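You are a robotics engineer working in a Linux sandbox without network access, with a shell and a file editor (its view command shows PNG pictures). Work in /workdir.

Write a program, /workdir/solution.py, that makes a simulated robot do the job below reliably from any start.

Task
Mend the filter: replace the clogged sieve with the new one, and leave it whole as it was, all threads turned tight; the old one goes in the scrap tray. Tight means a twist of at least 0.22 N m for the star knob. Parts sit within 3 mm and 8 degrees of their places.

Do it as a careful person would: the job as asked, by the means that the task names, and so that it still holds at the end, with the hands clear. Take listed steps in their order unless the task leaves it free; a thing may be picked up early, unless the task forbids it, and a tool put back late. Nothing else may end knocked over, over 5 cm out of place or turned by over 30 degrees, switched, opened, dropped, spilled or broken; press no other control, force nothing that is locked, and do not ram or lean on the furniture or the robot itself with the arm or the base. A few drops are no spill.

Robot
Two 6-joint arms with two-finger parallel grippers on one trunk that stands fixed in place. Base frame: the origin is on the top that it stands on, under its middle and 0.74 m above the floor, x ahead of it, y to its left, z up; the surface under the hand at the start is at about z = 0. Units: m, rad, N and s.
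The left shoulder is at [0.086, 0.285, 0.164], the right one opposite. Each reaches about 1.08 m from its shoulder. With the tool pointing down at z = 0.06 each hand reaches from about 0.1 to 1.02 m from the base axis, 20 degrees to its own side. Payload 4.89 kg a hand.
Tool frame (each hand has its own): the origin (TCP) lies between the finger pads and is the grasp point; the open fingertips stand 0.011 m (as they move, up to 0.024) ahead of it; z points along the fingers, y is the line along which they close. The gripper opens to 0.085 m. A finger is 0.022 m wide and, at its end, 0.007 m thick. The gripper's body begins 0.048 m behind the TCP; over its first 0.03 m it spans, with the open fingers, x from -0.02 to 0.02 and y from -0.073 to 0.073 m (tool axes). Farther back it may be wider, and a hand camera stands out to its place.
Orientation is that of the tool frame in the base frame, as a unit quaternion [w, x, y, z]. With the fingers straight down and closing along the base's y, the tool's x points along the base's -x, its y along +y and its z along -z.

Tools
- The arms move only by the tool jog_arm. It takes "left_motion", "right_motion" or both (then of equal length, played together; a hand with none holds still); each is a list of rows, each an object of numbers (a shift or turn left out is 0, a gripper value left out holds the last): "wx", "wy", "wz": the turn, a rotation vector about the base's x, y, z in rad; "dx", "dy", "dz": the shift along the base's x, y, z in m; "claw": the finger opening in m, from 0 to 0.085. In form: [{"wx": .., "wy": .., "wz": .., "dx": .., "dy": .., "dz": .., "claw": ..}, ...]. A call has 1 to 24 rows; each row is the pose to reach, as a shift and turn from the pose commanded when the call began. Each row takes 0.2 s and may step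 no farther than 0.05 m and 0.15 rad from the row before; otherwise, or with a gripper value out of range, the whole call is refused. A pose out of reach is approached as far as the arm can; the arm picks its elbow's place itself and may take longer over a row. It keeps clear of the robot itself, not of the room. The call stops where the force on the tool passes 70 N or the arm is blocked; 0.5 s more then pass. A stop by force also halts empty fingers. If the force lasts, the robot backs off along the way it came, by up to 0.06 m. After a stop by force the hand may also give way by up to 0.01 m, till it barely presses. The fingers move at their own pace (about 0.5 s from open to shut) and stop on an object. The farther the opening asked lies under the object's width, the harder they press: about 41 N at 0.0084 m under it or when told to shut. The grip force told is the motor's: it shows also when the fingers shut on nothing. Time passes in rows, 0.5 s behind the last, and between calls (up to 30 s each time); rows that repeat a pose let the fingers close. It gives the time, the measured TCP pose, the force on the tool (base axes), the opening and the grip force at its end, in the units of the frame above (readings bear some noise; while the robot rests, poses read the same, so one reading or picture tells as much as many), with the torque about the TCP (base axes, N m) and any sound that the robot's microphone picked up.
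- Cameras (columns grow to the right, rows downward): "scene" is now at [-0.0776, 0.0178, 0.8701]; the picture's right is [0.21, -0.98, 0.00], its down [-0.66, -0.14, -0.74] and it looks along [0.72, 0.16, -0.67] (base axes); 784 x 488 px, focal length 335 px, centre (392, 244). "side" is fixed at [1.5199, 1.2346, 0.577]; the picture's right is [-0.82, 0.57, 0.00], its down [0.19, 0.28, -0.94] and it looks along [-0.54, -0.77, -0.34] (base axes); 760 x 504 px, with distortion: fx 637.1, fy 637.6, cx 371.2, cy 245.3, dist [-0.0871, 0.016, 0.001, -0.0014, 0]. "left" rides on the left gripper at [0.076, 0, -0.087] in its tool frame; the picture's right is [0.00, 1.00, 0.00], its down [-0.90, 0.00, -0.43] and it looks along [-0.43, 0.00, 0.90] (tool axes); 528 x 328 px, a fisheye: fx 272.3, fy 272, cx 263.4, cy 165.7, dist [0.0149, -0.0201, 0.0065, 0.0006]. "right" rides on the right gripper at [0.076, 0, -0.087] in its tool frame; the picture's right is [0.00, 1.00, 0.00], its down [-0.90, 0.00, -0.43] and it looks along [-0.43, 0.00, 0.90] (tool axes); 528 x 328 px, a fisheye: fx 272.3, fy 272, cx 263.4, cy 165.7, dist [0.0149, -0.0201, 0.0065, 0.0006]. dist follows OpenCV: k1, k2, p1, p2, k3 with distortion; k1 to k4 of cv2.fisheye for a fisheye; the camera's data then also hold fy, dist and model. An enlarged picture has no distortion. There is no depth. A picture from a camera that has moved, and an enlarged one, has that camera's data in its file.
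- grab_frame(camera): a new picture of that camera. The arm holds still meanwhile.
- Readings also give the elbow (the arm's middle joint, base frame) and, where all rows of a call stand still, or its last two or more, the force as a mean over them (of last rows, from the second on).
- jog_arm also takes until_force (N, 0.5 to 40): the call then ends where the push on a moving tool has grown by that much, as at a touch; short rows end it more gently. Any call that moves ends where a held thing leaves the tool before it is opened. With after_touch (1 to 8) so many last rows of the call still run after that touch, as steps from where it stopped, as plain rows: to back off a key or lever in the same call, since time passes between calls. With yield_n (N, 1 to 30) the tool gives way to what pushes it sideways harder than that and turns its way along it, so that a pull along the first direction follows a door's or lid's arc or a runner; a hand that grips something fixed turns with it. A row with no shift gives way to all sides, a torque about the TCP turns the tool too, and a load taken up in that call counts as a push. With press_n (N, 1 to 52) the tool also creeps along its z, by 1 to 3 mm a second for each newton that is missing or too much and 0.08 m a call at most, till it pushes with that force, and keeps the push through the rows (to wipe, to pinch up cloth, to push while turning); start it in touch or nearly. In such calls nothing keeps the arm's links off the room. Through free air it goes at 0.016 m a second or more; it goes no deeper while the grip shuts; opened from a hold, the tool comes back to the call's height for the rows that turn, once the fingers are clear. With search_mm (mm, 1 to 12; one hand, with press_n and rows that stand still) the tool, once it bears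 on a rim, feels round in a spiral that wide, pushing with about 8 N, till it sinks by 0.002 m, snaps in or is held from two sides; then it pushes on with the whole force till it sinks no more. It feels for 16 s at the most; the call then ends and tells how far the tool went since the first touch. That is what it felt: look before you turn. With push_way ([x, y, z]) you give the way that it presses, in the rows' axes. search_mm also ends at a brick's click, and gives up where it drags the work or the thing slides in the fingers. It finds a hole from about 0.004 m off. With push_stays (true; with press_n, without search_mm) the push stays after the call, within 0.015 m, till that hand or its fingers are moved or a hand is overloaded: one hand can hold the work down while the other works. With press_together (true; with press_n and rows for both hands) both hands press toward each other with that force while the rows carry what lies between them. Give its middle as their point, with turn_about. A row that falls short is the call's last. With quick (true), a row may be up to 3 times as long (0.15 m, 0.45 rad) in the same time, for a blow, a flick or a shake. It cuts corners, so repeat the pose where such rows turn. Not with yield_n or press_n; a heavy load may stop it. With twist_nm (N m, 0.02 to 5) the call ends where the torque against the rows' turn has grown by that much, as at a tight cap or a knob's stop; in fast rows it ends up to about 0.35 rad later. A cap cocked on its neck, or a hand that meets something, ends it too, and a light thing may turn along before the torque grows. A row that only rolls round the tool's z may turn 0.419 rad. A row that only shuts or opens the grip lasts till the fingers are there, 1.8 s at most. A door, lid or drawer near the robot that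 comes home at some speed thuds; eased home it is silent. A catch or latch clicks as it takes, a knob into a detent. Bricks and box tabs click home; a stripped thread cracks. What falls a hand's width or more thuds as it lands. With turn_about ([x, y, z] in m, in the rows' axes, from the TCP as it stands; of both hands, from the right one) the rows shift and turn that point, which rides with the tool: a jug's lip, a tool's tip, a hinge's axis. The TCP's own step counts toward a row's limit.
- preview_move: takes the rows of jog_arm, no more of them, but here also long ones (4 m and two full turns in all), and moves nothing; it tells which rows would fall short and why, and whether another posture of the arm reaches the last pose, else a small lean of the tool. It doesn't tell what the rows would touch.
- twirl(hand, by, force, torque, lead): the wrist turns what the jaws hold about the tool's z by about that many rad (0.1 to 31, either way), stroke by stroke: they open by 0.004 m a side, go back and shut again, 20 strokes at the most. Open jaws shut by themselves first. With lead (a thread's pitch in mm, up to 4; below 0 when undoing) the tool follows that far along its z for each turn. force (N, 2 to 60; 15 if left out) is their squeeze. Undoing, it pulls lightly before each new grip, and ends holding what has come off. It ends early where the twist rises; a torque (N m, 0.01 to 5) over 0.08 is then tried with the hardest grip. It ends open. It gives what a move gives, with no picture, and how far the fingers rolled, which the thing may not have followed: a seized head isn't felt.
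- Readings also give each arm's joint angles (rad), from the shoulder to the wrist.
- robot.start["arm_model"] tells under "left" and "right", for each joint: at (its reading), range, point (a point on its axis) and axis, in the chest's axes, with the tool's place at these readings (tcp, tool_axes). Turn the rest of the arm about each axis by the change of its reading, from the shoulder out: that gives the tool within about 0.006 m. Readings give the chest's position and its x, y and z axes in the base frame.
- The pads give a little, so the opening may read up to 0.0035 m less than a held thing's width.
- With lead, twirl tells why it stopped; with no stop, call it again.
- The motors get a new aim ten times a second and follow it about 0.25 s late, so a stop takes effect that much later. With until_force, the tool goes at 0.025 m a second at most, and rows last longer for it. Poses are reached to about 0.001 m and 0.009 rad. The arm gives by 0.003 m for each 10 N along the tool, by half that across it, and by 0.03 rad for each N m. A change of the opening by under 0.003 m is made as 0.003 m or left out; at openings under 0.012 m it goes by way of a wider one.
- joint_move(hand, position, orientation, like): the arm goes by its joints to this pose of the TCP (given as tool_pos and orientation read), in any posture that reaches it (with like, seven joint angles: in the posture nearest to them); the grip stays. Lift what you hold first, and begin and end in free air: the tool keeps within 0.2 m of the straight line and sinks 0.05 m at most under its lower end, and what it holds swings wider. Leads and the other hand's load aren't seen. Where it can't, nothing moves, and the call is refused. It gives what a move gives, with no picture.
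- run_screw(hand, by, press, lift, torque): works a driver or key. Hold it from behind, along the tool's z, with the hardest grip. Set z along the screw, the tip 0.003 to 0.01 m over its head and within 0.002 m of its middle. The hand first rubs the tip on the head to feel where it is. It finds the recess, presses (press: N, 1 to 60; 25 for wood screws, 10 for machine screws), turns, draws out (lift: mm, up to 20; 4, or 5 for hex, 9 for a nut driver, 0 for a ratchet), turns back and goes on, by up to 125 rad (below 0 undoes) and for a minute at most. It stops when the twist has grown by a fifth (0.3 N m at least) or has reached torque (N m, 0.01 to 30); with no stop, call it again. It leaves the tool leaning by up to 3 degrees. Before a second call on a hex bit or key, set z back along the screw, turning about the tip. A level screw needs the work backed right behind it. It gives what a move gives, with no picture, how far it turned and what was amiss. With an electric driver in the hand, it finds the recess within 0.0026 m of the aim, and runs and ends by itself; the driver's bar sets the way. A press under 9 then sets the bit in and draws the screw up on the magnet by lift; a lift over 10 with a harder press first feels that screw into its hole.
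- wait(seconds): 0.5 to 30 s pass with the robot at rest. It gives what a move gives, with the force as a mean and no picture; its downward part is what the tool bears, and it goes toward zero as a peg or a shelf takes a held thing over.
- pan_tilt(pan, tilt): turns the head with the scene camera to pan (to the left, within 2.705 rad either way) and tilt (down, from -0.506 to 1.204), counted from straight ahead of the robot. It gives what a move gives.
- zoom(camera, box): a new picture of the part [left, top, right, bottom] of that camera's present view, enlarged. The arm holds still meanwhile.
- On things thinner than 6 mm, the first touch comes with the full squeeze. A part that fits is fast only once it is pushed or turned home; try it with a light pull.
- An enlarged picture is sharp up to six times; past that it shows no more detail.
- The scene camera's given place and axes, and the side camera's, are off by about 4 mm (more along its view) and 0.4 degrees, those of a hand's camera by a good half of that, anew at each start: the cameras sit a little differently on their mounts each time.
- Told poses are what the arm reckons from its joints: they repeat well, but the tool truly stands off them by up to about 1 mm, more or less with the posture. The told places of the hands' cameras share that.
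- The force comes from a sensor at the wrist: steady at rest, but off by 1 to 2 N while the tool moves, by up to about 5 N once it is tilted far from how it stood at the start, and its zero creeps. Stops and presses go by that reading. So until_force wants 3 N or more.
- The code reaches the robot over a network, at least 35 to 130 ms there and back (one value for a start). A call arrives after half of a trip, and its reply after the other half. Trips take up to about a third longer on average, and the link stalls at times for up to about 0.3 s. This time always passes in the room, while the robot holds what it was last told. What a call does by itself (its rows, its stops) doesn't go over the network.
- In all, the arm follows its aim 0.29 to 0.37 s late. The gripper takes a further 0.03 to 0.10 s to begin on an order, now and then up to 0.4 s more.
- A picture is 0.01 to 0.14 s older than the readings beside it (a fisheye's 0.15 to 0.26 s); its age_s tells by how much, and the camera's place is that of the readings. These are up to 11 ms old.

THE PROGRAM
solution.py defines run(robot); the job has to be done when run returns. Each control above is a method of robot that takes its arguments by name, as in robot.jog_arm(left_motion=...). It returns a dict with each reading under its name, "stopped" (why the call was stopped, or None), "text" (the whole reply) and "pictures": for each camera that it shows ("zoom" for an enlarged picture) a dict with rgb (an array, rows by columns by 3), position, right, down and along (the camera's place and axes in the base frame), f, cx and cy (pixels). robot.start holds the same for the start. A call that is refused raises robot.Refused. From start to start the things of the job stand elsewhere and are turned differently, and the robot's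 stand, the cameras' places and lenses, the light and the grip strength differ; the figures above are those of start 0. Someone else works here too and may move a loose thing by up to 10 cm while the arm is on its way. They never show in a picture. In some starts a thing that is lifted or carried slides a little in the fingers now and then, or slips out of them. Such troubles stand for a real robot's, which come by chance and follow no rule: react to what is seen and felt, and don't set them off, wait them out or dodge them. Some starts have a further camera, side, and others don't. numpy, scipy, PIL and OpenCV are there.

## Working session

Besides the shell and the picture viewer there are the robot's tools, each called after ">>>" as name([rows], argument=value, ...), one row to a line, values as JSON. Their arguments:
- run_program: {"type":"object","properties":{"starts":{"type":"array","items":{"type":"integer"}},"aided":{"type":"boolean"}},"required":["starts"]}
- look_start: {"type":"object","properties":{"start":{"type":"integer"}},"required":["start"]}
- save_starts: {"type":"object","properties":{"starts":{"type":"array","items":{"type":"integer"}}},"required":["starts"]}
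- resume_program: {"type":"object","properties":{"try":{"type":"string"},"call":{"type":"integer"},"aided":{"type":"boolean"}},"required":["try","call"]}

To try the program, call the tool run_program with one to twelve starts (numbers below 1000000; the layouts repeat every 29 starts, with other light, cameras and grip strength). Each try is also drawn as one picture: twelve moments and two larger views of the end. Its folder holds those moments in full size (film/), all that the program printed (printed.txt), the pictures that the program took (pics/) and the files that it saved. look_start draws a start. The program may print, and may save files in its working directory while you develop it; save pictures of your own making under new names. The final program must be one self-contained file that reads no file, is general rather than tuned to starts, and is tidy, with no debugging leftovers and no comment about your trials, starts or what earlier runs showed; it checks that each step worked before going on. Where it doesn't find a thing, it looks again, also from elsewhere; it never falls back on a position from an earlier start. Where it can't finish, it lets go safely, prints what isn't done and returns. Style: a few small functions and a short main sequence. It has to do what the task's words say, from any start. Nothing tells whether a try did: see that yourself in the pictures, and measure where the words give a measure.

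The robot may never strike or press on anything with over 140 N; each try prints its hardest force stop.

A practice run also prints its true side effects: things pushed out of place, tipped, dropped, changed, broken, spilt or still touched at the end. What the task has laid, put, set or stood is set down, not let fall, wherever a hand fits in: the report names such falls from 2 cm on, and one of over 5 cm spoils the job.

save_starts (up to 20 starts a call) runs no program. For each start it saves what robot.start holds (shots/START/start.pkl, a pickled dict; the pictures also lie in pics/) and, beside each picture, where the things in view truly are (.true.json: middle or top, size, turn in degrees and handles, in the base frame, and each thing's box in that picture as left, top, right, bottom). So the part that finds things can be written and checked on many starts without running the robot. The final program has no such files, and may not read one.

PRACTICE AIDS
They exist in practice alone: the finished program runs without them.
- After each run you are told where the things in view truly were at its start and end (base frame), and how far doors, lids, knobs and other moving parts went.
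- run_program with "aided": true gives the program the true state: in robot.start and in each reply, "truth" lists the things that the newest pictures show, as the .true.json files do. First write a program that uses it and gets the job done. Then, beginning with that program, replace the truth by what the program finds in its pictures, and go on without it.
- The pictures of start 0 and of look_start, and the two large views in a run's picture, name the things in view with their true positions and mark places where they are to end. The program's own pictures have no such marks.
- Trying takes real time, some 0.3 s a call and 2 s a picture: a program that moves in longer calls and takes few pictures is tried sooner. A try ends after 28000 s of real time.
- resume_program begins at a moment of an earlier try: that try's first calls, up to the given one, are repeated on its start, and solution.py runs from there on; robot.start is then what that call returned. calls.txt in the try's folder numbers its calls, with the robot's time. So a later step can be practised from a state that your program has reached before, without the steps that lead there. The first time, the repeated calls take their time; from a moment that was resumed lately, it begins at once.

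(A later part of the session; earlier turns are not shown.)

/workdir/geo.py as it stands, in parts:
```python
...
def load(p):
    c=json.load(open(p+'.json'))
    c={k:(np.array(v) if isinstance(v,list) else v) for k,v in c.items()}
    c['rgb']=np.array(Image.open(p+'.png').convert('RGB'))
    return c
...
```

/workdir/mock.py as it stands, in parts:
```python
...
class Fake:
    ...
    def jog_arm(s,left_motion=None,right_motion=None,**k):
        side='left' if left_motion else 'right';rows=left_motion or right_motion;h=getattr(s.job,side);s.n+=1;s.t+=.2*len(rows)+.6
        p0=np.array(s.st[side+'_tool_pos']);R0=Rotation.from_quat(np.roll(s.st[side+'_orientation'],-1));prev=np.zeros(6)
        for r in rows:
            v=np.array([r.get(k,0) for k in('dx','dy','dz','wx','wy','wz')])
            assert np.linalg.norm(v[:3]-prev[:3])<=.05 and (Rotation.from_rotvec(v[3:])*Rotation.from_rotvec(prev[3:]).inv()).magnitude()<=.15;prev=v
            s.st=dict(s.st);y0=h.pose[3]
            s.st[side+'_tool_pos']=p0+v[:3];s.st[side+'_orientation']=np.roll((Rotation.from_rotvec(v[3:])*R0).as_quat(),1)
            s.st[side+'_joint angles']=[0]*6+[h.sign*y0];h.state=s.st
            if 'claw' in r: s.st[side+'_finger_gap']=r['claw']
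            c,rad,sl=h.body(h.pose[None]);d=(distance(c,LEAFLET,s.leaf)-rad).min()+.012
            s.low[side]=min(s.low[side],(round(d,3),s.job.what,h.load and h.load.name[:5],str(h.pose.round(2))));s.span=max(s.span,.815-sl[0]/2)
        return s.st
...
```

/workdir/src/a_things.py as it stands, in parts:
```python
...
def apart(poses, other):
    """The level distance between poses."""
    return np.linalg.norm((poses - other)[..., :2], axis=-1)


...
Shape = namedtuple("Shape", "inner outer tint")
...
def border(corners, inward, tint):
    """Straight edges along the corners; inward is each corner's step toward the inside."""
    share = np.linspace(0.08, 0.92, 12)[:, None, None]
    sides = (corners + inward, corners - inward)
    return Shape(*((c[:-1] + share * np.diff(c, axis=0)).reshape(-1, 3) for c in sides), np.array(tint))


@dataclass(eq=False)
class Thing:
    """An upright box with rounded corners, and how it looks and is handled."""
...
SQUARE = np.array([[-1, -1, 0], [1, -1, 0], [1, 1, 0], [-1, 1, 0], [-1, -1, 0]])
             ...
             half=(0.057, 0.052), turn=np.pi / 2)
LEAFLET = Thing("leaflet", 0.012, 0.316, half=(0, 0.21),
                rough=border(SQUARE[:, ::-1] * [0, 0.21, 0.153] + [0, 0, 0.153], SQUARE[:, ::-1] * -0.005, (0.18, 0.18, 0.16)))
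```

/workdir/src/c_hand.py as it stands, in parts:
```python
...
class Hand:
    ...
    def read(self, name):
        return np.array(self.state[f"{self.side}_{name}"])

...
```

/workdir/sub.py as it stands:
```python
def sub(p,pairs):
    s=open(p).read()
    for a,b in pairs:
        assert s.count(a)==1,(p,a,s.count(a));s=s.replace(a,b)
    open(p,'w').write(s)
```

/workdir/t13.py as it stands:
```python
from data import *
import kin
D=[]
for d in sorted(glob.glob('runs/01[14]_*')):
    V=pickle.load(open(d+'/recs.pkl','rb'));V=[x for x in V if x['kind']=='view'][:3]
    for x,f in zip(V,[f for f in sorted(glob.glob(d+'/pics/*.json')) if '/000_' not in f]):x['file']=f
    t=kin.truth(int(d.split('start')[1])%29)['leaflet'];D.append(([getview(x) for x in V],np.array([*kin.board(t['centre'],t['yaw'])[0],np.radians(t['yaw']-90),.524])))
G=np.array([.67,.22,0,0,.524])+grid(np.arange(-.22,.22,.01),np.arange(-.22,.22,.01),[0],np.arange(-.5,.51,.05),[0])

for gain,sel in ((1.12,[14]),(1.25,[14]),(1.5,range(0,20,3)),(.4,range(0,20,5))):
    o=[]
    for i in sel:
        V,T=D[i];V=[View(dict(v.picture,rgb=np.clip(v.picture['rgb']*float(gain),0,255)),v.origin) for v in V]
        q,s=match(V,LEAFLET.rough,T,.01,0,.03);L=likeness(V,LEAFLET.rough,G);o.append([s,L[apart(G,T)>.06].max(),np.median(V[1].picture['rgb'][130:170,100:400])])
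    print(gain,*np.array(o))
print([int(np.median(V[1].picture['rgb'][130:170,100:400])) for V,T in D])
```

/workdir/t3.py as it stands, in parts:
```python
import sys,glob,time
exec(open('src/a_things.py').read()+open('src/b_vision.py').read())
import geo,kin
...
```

View /workdir/view/m1.png

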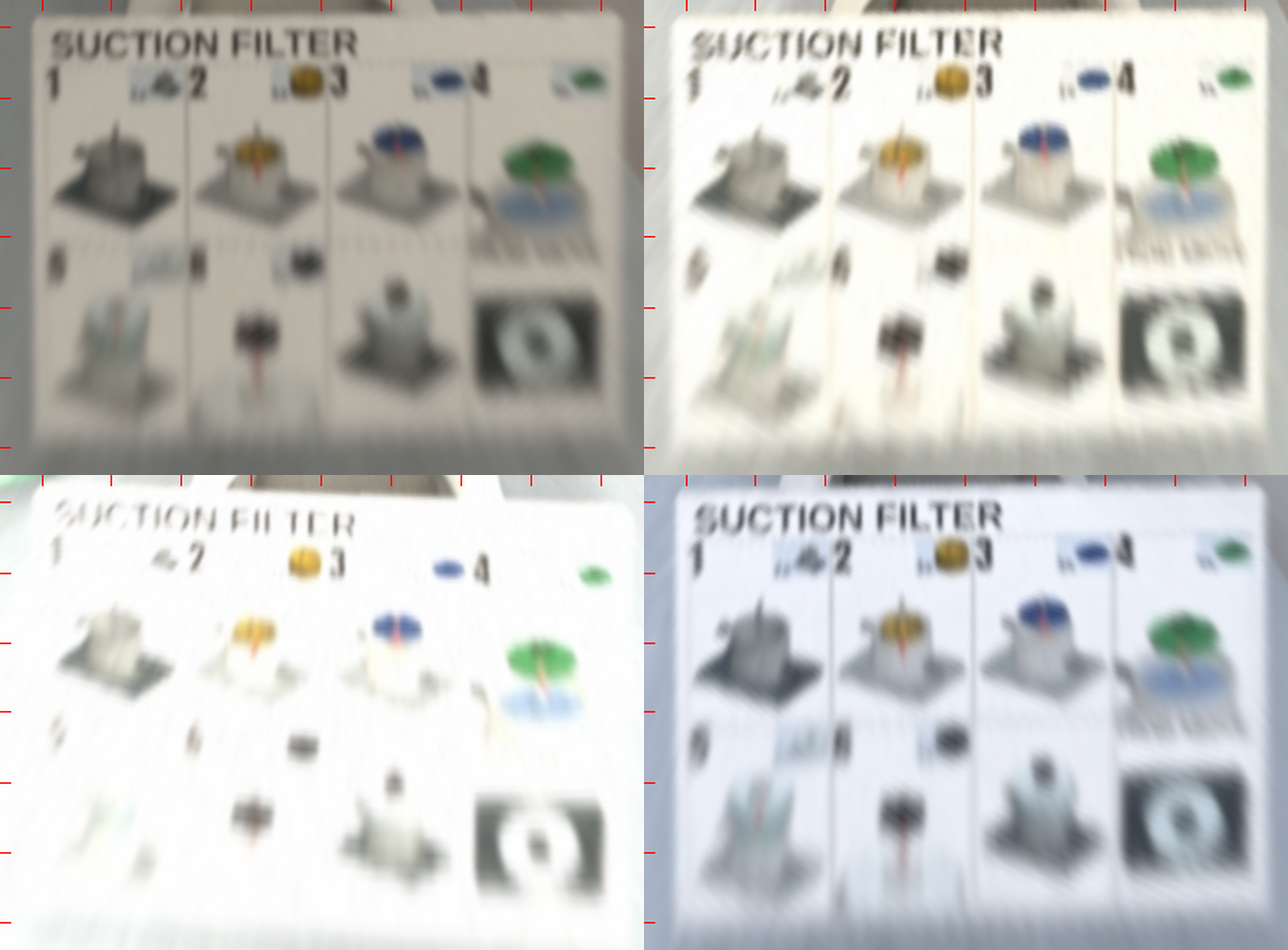

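```bash
cd /workdir && python3 - <<'E'
from sub import sub
s=open('src/a_things.py').read()
s=s[:s.index('LEAFLET = Thing')]+'''LEAFLET = Thing("leaflet", 0.012, 0.316, half=(0, 0.21), rough=printed(
    border(SQUARE[:, ::-1] * [0, 0.21, 0.153] + [0, 0, 0.153], SQUARE[:, ::-1] * -0.005, (0.25, 0.25, 0.23)),
    [(-0.141, 0.166), (-0.046, 0.211), (-0.011, 0.261), (0.054, 0.22), (0.089, 0.261), (0.154, 0.206),
     (0.189, 0.263), (-0.046, 0.083), (-0.011, 0.132), (0.054, 0.056), (0.118, 0.077), (0.191, 0.077)]))
'''
s=s.replace('''@dataclass(eq=False)''','''def printed(sheet, drawings):
    """Adds to an upright sheet's edges the dark drawings on it, each at a (y, z)."""
    dark = np.repeat([(0, y, z) for y, z in drawings], 4, 0)
    light = dark + np.tile(SQUARE[:4, ::-1] * 0.02, (len(drawings), 1))
    return Shape(np.vstack([sheet.inner, light]), np.vstack([sheet.outer, dark]), sheet.tint)


@dataclass(eq=False)''')
open('src/a_things.py','w').write(s)
sub('mock.py',[("h.load and h.load.name[:5]","h.load.name[:5] if h.load else ''")])
sub('t13.py',[("((1.12,[14])","((1,range(0,20,2)),(1.12,[14])"),("np.median(V[1].picture['rgb'][130:170,100:400])])","apart(q,T)*1000])")])
E
python3 t13.py | head -5; (OMP_NUM_THREADS=1 python3 mock.py 4 6 12 18 19 > /tmp/m1 2>&1 & OMP_NUM_THREADS=1 python3 mock.py 22 25 28 1 > /tmp/m2 2>&1; wait); cat /tmp/m1 /tmp/m2 | sed 's/np.float64//g; s/ l:/ /g; s/0\././g' | cut -c1-110
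```

```text
1 [0.57 0.37 2.56] [0.67 0.37 5.71] [0.54 0.26 2.56] [0.64 0.26 5.71] [0.64 0.36 1.62] [0.6  0.32 1.62] [0.56 0.36 2.56] [0.53 0.24 1.14] [0.6  0.34 3.23] [0.58 0.34 4.57]
1.12 [0.42 0.21 5.71]
1.25 [ 0.34  0.2  10.28]
1.5 [0.51 0.33 3.61] [0.4  0.21 4.71] [0.56 0.23 2.56] [0.36 0.22 1.14] [0.37 0.23 6.95] [0.57 0.3  0.  ] [0.45 0.25 4.71]
0.4 [0.61 0.37 2.56] [0.6  0.34 4.12] [0.62 0.32 1.62] [0.63 0.39 0.  ]
4 ((.032), 'clogge', '', '[ .84  .03  .06  1.75 -.35]') .045 span .808 148 204 cpu 13 r:new .84,.03 L.40 sta .
6 ((.032), 'clogge', '', '[.68 .46 .03 1.4  .  ]') .02 span .808 138 188 cpu 12 sta .94,.37 fil .79,-.05 spl .
12 ((.018), '', '', '[ .59  .45  .3  -.   -.  ]') .166 span .808 152 205 cpu 14 sta .78,.08 fil .79,-.02 spl .
18 ((.015), 'clogge', '', '[ .88 -.08  .06  2.44 -.35]') .074 span .809 149 202 cpu 12 sta .80,.34 fil .78,.07
19 ((.021), 'clogge', '', '[ .72  .05  .03 -2.09  .  ]') .109 span .808 152 208 cpu 13 r:new .81,.05 sta .88,.
22 ((.031), 'coarse', '', '[ .57 -.01  .11  2.13 -.33]') .077 span .806 154 219 cpu 16 sta .81,.13 fil 1.00,.5
25 ((.031), 'clogge', '', '[ .62  .61  .17  2.12 -.02]') .084 span .808 164 239 cpu 14 r:new .81,.05 L.20 sta 
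28 ((.039), 'clogge', '', '[ .85  .02  .06 -2.44 -.35]') .021 span .808 152 193 cpu 14 sta .80,.34 fil .72,.29
1 ((.038), 'clogge', '', '[.78 .35 .05 1.75 .  ]') .172 span .808 166 218 cpu 15 r:new .90,.05 L.70 sta .75,.1
```

```bash
cd /workdir && cat build.sh && wc -l src/* && cat src/a_things.py src/b_vision.py
```

```text
#!/bin/bash
cd /workdir; cat src/{a_things,b_vision,c_hand,d_bench,e_job}.py $([ "$1" = dev ] && echo src/dev_log.py) > solution.py; python3 -m py_compile solution.py; wc -l solution.py
  131 src/a_things.py
   75 src/b_vision.py
  111 src/c_hand.py
   71 src/d_bench.py
   23 src/dev_aided.py
   70 src/dev_log.py
  337 src/e_job.py
  818 total
"""Replaces the clogged sieve of the suction filter and puts the filter together again.

A pose is [x, y, z, yaw, lean] in the base frame: a lean about the own y axis, then a yaw.
A thing's origin is the middle of its foot. A hand's is its TCP, with z up along the wrist
and the fingers closing along y.
"""
from collections import namedtuple
from dataclasses import dataclass

import cv2
import numpy as np
from scipy.spatial.transform import Rotation


class Setback(Exception):
    """A step did not work."""


def require(condition, complaint):
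    if not condition:
        raise Setback(complaint)


def axes(poses):
    """The rotation matrices of poses."""
    return Rotation.from_euler("ZY", np.asarray(poses)[..., 3:] * [1, -1]).as_matrix()


def placed(points, poses):
    """Where a body's points lie when it stands at each of the poses."""
    return poses[:, None, :3] + points @ axes(poses).transpose(0, 2, 1)


def grid(*values):
    """All combinations of the values, one to a row."""
    return np.stack(np.meshgrid(*values, indexing="ij"), -1).reshape(-1, len(values))


def up(height):
    return np.array([0, 0, height, 0, 0.0])


def apart(poses, other):
    """The level distance between poses."""
    return np.linalg.norm((poses - other)[..., :2], axis=-1)


# ---------------------------------------------------------------- the things

# Pairs of points on both sides of a thing's edges, and the step in log colour between them.
Shape = namedtuple("Shape", "inner outer tint")


def ring(radius, z, count=60, lobes=0.0):
    angle = np.arange(count) * 2 * np.pi / count
    radius = radius + lobes * np.cos(6 * angle)
    return np.c_[radius * np.cos(angle), radius * np.sin(angle), np.full(count, z)]


def disc(radius):
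    return np.vstack([ring(radius, 0, 12), ring(radius / 2, 0, 6)])


def blob(inner, outer, tint):
    """A round patch of colour, from an inner and an outer (radius, z)."""
    return Shape(ring(*inner, 20), ring(*outer, 20), np.array(tint))


def rims(*circles, lobes=0.0):
    """The sharp edges of a thing, each as (radius, z)."""
    inner, outer = (np.vstack([ring(r + side, z, lobes=lobes) for r, z in circles]) for side in (-0.0005, 0.0005))
    return Shape(inner, outer, None)


def border(corners, inward, tint):
    """Straight edges along the corners; inward is each corner's step toward the inside."""
    share = np.linspace(0.08, 0.92, 12)[:, None, None]
    sides = (corners + inward, corners - inward)
    return Shape(*((c[:-1] + share * np.diff(c, axis=0)).reshape(-1, 3) for c in sides), np.array(tint))


def printed(sheet, drawings):
    """Adds to an upright sheet's edges the dark drawings on it, each at a (y, z)."""
    dark = np.repeat([(0, y, z) for y, z in drawings], 4, 0)
    light = dark + np.tile(SQUARE[:4, ::-1] * 0.02, (len(drawings), 1))
    return Shape(np.vstack([sheet.inner, light]), np.vstack([sheet.outer, dark]), sheet.tint)


@dataclass(eq=False)
class Thing:
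    """An upright box with rounded corners, and how it looks and is handled."""

    name: str
    radius: float
    height: float
    rough: Shape = None    # its colour, to find it
    fine: Shape = None     # its edges, to measure it
    held: Shape = None     # its edges between the fingers, where they differ
    half: tuple = (0, 0)   # half the straight lengths of its sides
    turn: float = 0.0      # half the turn after which it looks the same; 0 if it is round
    seat: float = 0.0      # the height of its foot in the filter
    width: float = 0.018   # of its grip
    grip: float = 0.011    # the TCP's height over its top
    leans: tuple = (0, -0.35)   # of the hand; a lean takes the palm past the stud


SQUARE = np.array([[-1, -1, 0], [1, -1, 0], [1, 1, 0], [-1, 1, 0], [-1, -1, 0]])
HOLE = 0.0046
SIEVE = dict(fine=rims((0.0332, 0.036), (0.0298, 0.0365), (0.0091, 0.052), (HOLE, 0.052)), seat=0.014, grip=0.006, leans=(-0.35,))

KNOB = Thing("star knob", 0.0205, 0.021, blob((0.012, 0.021), (0.027, 0.012), (-0.6, -0.65, -0.65)),
             rims((0.0175, 0.020), lobes=0.0024), rims((0.0177, np.repeat([0.0215, 0.011, 0.011, 0.0215], 15)), lobes=0.0024),
             turn=np.pi / 6, seat=0.120, width=0.0357, grip=0.008, leans=(0,))
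LID = Thing("filter lid", 0.049, 0.042, blob((0.011, 0.042), (0.023, 0.03), (0.45, 0.3, 0.3)),
            rims((0.049, 0.028), (0.015, 0.042), (HOLE, 0.042)), seat=0.078, width=0.030)
BAFFLE = Thing("splash baffle", 0.030, 0.018, blob((0.025, 0.003), (0.036, 0), (-0.5, 0, -0.4)),
               rims((0.0302, 0.0025), (0.009, 0.018), (HOLE, 0.018)), seat=0.084)
STRAINER = Thing("coarse strainer", 0.039, 0.018, blob((0.036, 0.003), (0.045, 0), (-0.6, -0.3, 0.1)),
                 rims((0.039, 0.003), (0.009, 0.018), (HOLE, 0.018)), seat=0.066)
NEW_SIEVE = Thing("new sieve", 0.033, 0.052, blob((0.027, 0.025), (0.044, 0.018), (-0.1, -0.3, -1.2)), **SIEVE)
OLD_SIEVE = Thing("clogged sieve", 0.033, 0.052, blob((0.027, 0.025), (0.044, 0.018), (-0.7, -0.9, -1.2)), **SIEVE)
FILTER = Thing("suction filter", 0.05, 0.136, blob((0.043, 0.085), (0.05, 0.085), (0.5, 0.45, 0.4)),
               rims((0.0453, 0.085), (0.0409, 0.085)))
BASE = Thing("filter's base", 0.095, 0.05)
TRAY = Thing("scrap tray", 0.01, 0.028, blob((0.048, 0.015), (0.098, 0.01), (0, -1, -1)),
             border(SQUARE * [0.0635, 0.0585, 0] + [0, 0, 0.027], SQUARE * -0.002, (0, -0.9, -0.9)),
             half=(0.057, 0.052), turn=np.pi / 2)
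LEAFLET = Thing("leaflet", 0.012, 0.316, half=(0, 0.21), rough=printed(
    border(SQUARE[:, ::-1] * [0, 0.21, 0.153] + [0, 0, 0.153], SQUARE[:, ::-1] * -0.005, (0.25, 0.25, 0.23)),
    [(-0.141, 0.166), (-0.046, 0.211), (-0.011, 0.261), (0.054, 0.22), (0.089, 0.261), (0.154, 0.206),
     (0.189, 0.263), (-0.046, 0.083), (-0.011, 0.132), (0.054, 0.056), (0.118, 0.077), (0.191, 0.077)]))


# ---------------------------------------------------------------- seeing

class View:
    """A picture in which the colours at points of the room can be looked up."""

    def __init__(self, picture, origin):
        self.picture, self.origin = picture, origin
        self.axes = np.array([picture["right"], picture["down"], picture["along"]])
        self.image = np.log(cv2.GaussianBlur(np.float32(picture["rgb"]), (0, 0), 0.7) + 20)

    def colours(self, points):
        """Log colours at an array of points; nan outside the picture."""
        lens = self.picture
        x, y, z = np.moveaxis(np.float32((points - self.origin) @ self.axes.T), -1, 0)
        if lens.get("model") == "fisheye":
            aside = np.hypot(x, y) + 1e-9
            angle = np.arctan2(aside, z)
            scale = angle * np.polyval([*lens["dist"][::-1], 1], angle ** 2) / aside
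        else:
            scale = 1 / np.maximum(z, 1e-3)
        column = np.float32(lens["cx"] + lens["f"] * scale * x)
        row = np.float32(lens["cy"] + lens.get("fy", lens["f"]) * scale * y)
        return cv2.remap(self.image, column, row, cv2.INTER_LINEAR, borderValue=(np.nan,) * 3)


def likeness(views, shape, poses):
    """How well the best two views show the shape at each pose; 1 is the most."""
    scores = []
    for some in np.array_split(poses, len(poses) // 2000 + 1):
        inner, outer = placed(shape.inner, some), placed(shape.outer, some)
        steps = np.nan_to_num([view.colours(inner) - view.colours(outer) for view in views])
        size = np.einsum("...i,...i", steps, steps)
        if shape.tint is None:
            score = 1 - 0.15 / (np.sqrt(size) + 0.15)
        else:
            score = np.maximum(2 * steps @ shape.tint / (size + shape.tint @ shape.tint), 0) ** 2
        scores.append(np.sort(score.mean(2), 0)[-2:].mean(0))
    return np.concatenate(scores)


def blur(shape):
    """How far a shape may be off and still be seen."""
    return 0.7 * np.linalg.norm(shape.inner[0] - shape.outer[0])


def match(views, shape, guess, aside, rise=0.0, turn=0.0):
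    """The best pose of the shape within these reaches of the guess, and its score."""
    step = blur(shape) * np.array([1, 1, 2, 1 / shape.outer[:, 1].max(), 1])
    counts = np.ceil([aside, aside, rise, turn, 0] / step)
    for _ in range(4):
        poses = guess + step * grid(*(np.arange(-n, n + 1) for n in counts))
        scores = likeness(views, shape, poses)
        guess, step, counts = poses[scores.argmax()], step / 2, np.minimum(counts, 1) * 2
    return guess, scores.max()


def locate(view, thing, guess):
    """The pose at which a close picture shows a thing, near the guess or farther off; None if at none."""
    for reach in (0.025, 0.12):
        pose, colour = match([view], thing.rough, guess, reach)
        pose, _ = match([view], thing.fine, pose, blur(thing.rough) + 0.002, 0, thing.turn)
        pose, edges = match([view], thing.fine, pose, 0.003, 0.007, min(thing.turn, 0.02))
        if colour > 0.45 and edges > 0.55:
            return pose
    return None


def bare(views, feet, radius):
    """Whether the pictures show nothing but the bench round each of the places."""
    colours = np.array([view.colours(placed(disc(radius), feet)) for view in views])
    steps = colours - np.nanmedian(colours, axis=(1, 2), keepdims=True)
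    oddness = np.ptp(steps, axis=-1) + 0.15 * np.abs(steps.mean(-1))
    return np.fmin.reduce(oddness).max(1) < 0.15
```

```bash
cd /workdir && cat src/c_hand.py src/d_bench.py
```

```text
# ---------------------------------------------------------------- the arms

DOWN = np.diag([-1.0, 1, -1])
ZOOM_BOX = [128, 0, 400, 272]
# Balls round the gripper, its camera and its wrist: x, y, z in the hand's frame, radius.
GRIPPER = np.array([[0, 0, z, 0.042] for z in np.arange(0.10, 0.27, 0.032)]
                   + [[-0.076, 0, 0.087, 0.028], [-0.045, 0, 0.1, 0.025], [0.045, 0, 0.105, 0.028], [0, 0, 0.06, 0.03]]
                   + [[0, s * y, z, r] for s in (-1, 1) for y, z, r in ((0.045, 0.05, 0.024), (0.035, 0.02, 0.02), (0.022, -0.008, 0.014))])


class Hand:
    """One arm with its gripper and camera."""

    def __init__(self, robot, side):
        self.robot, self.side, self.state = robot, side, robot.start
        self.sign = 1 if side == "left" else -1
        self.shoulder = np.array([0.06, 0.42 * self.sign, 0.164])
        self.mount = np.array([-0.076, 0, 0.087])   # the camera's place
        self.load, self.lean = None, 0.0            # the part held, and the lean at which it hangs upright

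    def read(self, name):
        return np.array(self.state[f"{self.side}_{name}"])

    @property
    def frame(self):
        return Rotation.from_quat(np.roll(self.read("orientation"), -1)).as_matrix() @ DOWN

    @property
    def pose(self):
        frame, joints = self.frame, self.read("joint angles")
        yaw = np.arctan2(-frame[0, 1], frame[1, 1])
        yaw += 2 * np.pi * np.round((self.sign * (joints[6] - joints[0]) - yaw) / (2 * np.pi))
        return np.array([*self.read("tool_pos"), yaw, np.arcsin(frame[2, 0])])

    def body(self, poses):
        """Centres and radii of balls round the arm at each pose, and its slack to the joints' limits."""
        frames = axes(poses)
        wrist = poses[:, :3] + 0.242 * frames[:, :, 2]
        x, y, _ = (wrist - self.shoulder).T
        heading = np.arctan2(y, x) + self.sign * np.arcsin(0.134 / np.maximum(np.hypot(x, y), 0.14))
        ahead = np.c_[np.cos(heading), np.sin(heading), 0 * x]
        out = self.sign * np.cross([0, 0, 1], ahead)
        link = self.sign * np.cross(out, frames[:, :, 2])
        knuckle = wrist - 0.1 * link / np.linalg.norm(link, axis=1, keepdims=True)
        far, high = np.sum((knuckle - self.shoulder) * ahead, 1), knuckle[:, 2] - self.shoulder[2]
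        span = np.hypot(far, high)
        rise = np.arctan2(high, far) + np.arccos(np.minimum((span ** 2 + 0.425 ** 2 - 0.392 ** 2) / (0.85 * span), 1))
        elbow = self.shoulder + 0.425 * (np.cos(rise)[:, None] * ahead + np.outer(np.sin(rise), [0, 0, 1]))
        limbs = [(self.shoulder - 0.138 * out, elbow - 0.138 * out, 0.055, 10), (elbow - 0.147 * out, elbow, 0.058, 5),
                 (elbow, knuckle + 0.127 * out, 0.04, 12), (knuckle + 0.147 * out, knuckle, 0.042, 5), (knuckle, wrist, 0.042, 4)]
        centres = [np.linspace(a, b, count, axis=1) for a, b, _, count in limbs] + [placed(GRIPPER[:, :3], poses)]
        radii = [np.full(count, radius) for *_, radius, count in limbs] + [GRIPPER[:, 3]]
        slack = np.minimum(2 * (0.815 - span), 0.1 * (2.95 - np.abs(poses[:, 3] - heading)))
        return np.concatenate(centres, 1), np.concatenate(radii), slack

    def jog(self, rows, **options):
        """Plays rows of motion; tells why they were stopped, if they were."""
        self.state = self.robot.jog_arm(**{f"{self.side}_motion": rows}, **options)
        require(not self.load or self.holds(self.load), "the part slipped out of the fingers")
        return self.state["stopped"]

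    def move(self, goal, step, **options):
        """Goes straight to a pose, by this step for each row."""
        for _ in range(6):
            start = self.pose
            way = goal - start
            count = np.ceil(max(np.linalg.norm(way[:3]) / step, np.linalg.norm(way[3:]) / 0.11, 0.1))
            poses = start + np.outer(np.arange(1, min(count, 24) + 1) / count, way)
            turns = Rotation.from_matrix(axes(poses) @ self.frame.T).as_rotvec()
            rows = np.c_[poses[:, :3] - start[:3], turns].tolist()
            stop = self.jog([dict(zip(("dx", "dy", "dz", "wx", "wy", "wz"), row)) for row in rows], **options)
            if stop or count <= 24:
                break
        return stop

    def go(self, goal, step=0.04):
        """Moves through free air."""
        stop = self.move(goal, step)
        require(not stop and np.linalg.norm(self.pose[:3] - goal[:3]) < 0.01, f"the {self.side} arm fell short")

    def at_height(self, z):
        return self.pose + up(z - self.pose[2])

    def rise(self, z, step=0.02):
        if self.pose[2] < z:
            self.go(self.at_height(z), step)

    def lower(self, goal, gently=0.0):
        """Feels its way down to a pose, the last stretch gently; tells how far above it the hand stopped."""
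        stop = self.pose[2] > goal[2] + gently and self.move(goal + up(gently), 0.005, until_force=4)
        if gently and not stop:
            self.move(self.at_height(goal[2]), 0.0015, until_force=3)
        return self.pose[2] - goal[2]

    def claw(self, gap):
        self.load = None
        self.jog([{"claw": float(gap)}])

    def holds(self, part):
        return -0.003 < self.read("finger_gap") - part.width < 0.005

    def view(self, zoom=True):
        """A picture of the hand's camera, after a moment's rest."""
        self.jog([{}])
        if zoom:
            picture = self.robot.zoom(camera=self.side, box=ZOOM_BOX)["pictures"]["zoom"]
        else:
            picture = self.robot.grab_frame(camera=self.side)["pictures"][self.side]
        return View(picture, self.pose[:3] + self.frame @ self.mount)


# ---------------------------------------------------------------- finding room

MARGIN = 0.02
YAWS = np.radians(np.arange(-160, 161, 20))
LEANS = np.arange(0, 0.71, 0.1)


def distance(points, thing, pose):
    """From each point to the outside of a thing."""
    local = (points - pose[:3]) @ axes(pose)
    aside = np.linalg.norm(np.maximum(np.abs(local[..., :2]) - thing.half, 0), axis=-1) - thing.radius
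    above = local[..., 2] - thing.height
    return np.hypot(np.maximum(aside, 0), np.maximum(above, 0)) + np.minimum(np.maximum(aside, above), 0)


def grips(part, feet, yaws, leans):
    """The hand's poses that hold a part standing at each of the feet by its top."""
    ways = grid(np.arange(len(feet)), yaws, leans)
    poses = np.c_[feet[ways[:, 0].astype(int), :3], ways[:, 1:]] + up(part.height)
    poses[:, :3] += axes(poses)[:, :, 2] * (part.grip + 0.008 * np.abs(poses[:, 4:]))
    return poses


def clearance(hand, poses, things):
    """How much room the arm and its load have at each pose, up to the margin."""
    centres, radii, room = hand.body(poses)
    if hand.load:
        skirt = disc(hand.load.radius) - [0, 0, hand.load.height]
        centres = np.concatenate([centres, placed(np.array([[0, 0, -hand.load.grip]]), poses) + skirt], 1)
        radii = np.r_[radii, np.zeros(len(skirt))]
    for thing, pose in things.items():
        room = np.minimum(room, (distance(centres, thing, pose) - radii).min(1))
    return np.minimum(room, MARGIN)


def headroom(hand, poses, things):
    """The clearance on the last stretch down to each pose."""
    return np.min([clearance(hand, poses + up(z), things) for z in (0, 0.025, 0.05)], 0)


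def handiest(hand, poses, room):
    """Among the poses with the most room, the index of the nearest and most upright."""
    way = poses - hand.pose
    return np.argmax(room - 0.01 * np.linalg.norm(way[:, :3], axis=1) - 0.001 * np.abs(way[:, 3]) - 0.03 * np.abs(poses[:, 4]))


def route(hand, goal, things):
    """The corners of a short and clear way to a pose."""
    start, dice = hand.pose, np.random.default_rng(0)
    share = np.linspace(0, 1, 14)[:, None]

    def rooms(ways):
        poses = ways[:, :-1, None] + share * np.diff(ways, axis=1)[:, :, None]
        return clearance(hand, poses.reshape(-1, 5), things).reshape(len(ways), -1)

    best = np.linspace(start, goal, 4)
    direct = rooms(best[None])[0]
    enough = min(direct[0], direct[-1]) - 0.002
    if direct.min() > enough:
        return [goal]
    for spread in (0.1, 0.1, 0.05, 0.03, 0.02):
        ways = np.repeat(best[None], 80, 0)
        ways[1:, 1:3] += dice.normal(0, spread, (79, 2, 5)) * [1, 1, 1, 5, 0]
        ways[:, 1:3, 2] = np.maximum(ways[:, 1:3, 2], min(start[2], goal[2]))
        room = rooms(ways)
        length = np.linalg.norm(np.diff(ways, axis=1) * [1, 1, 1, 0.1, 0], axis=2).sum(1)
        best = ways[np.argmin(length + 100 * np.maximum(enough - room.min(1), 0) - 20 * room.mean(1))]
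    require(rooms(best[None]).min() > min(enough, -0.008), "there is no clear way for the arm")
    return best[1:]
```

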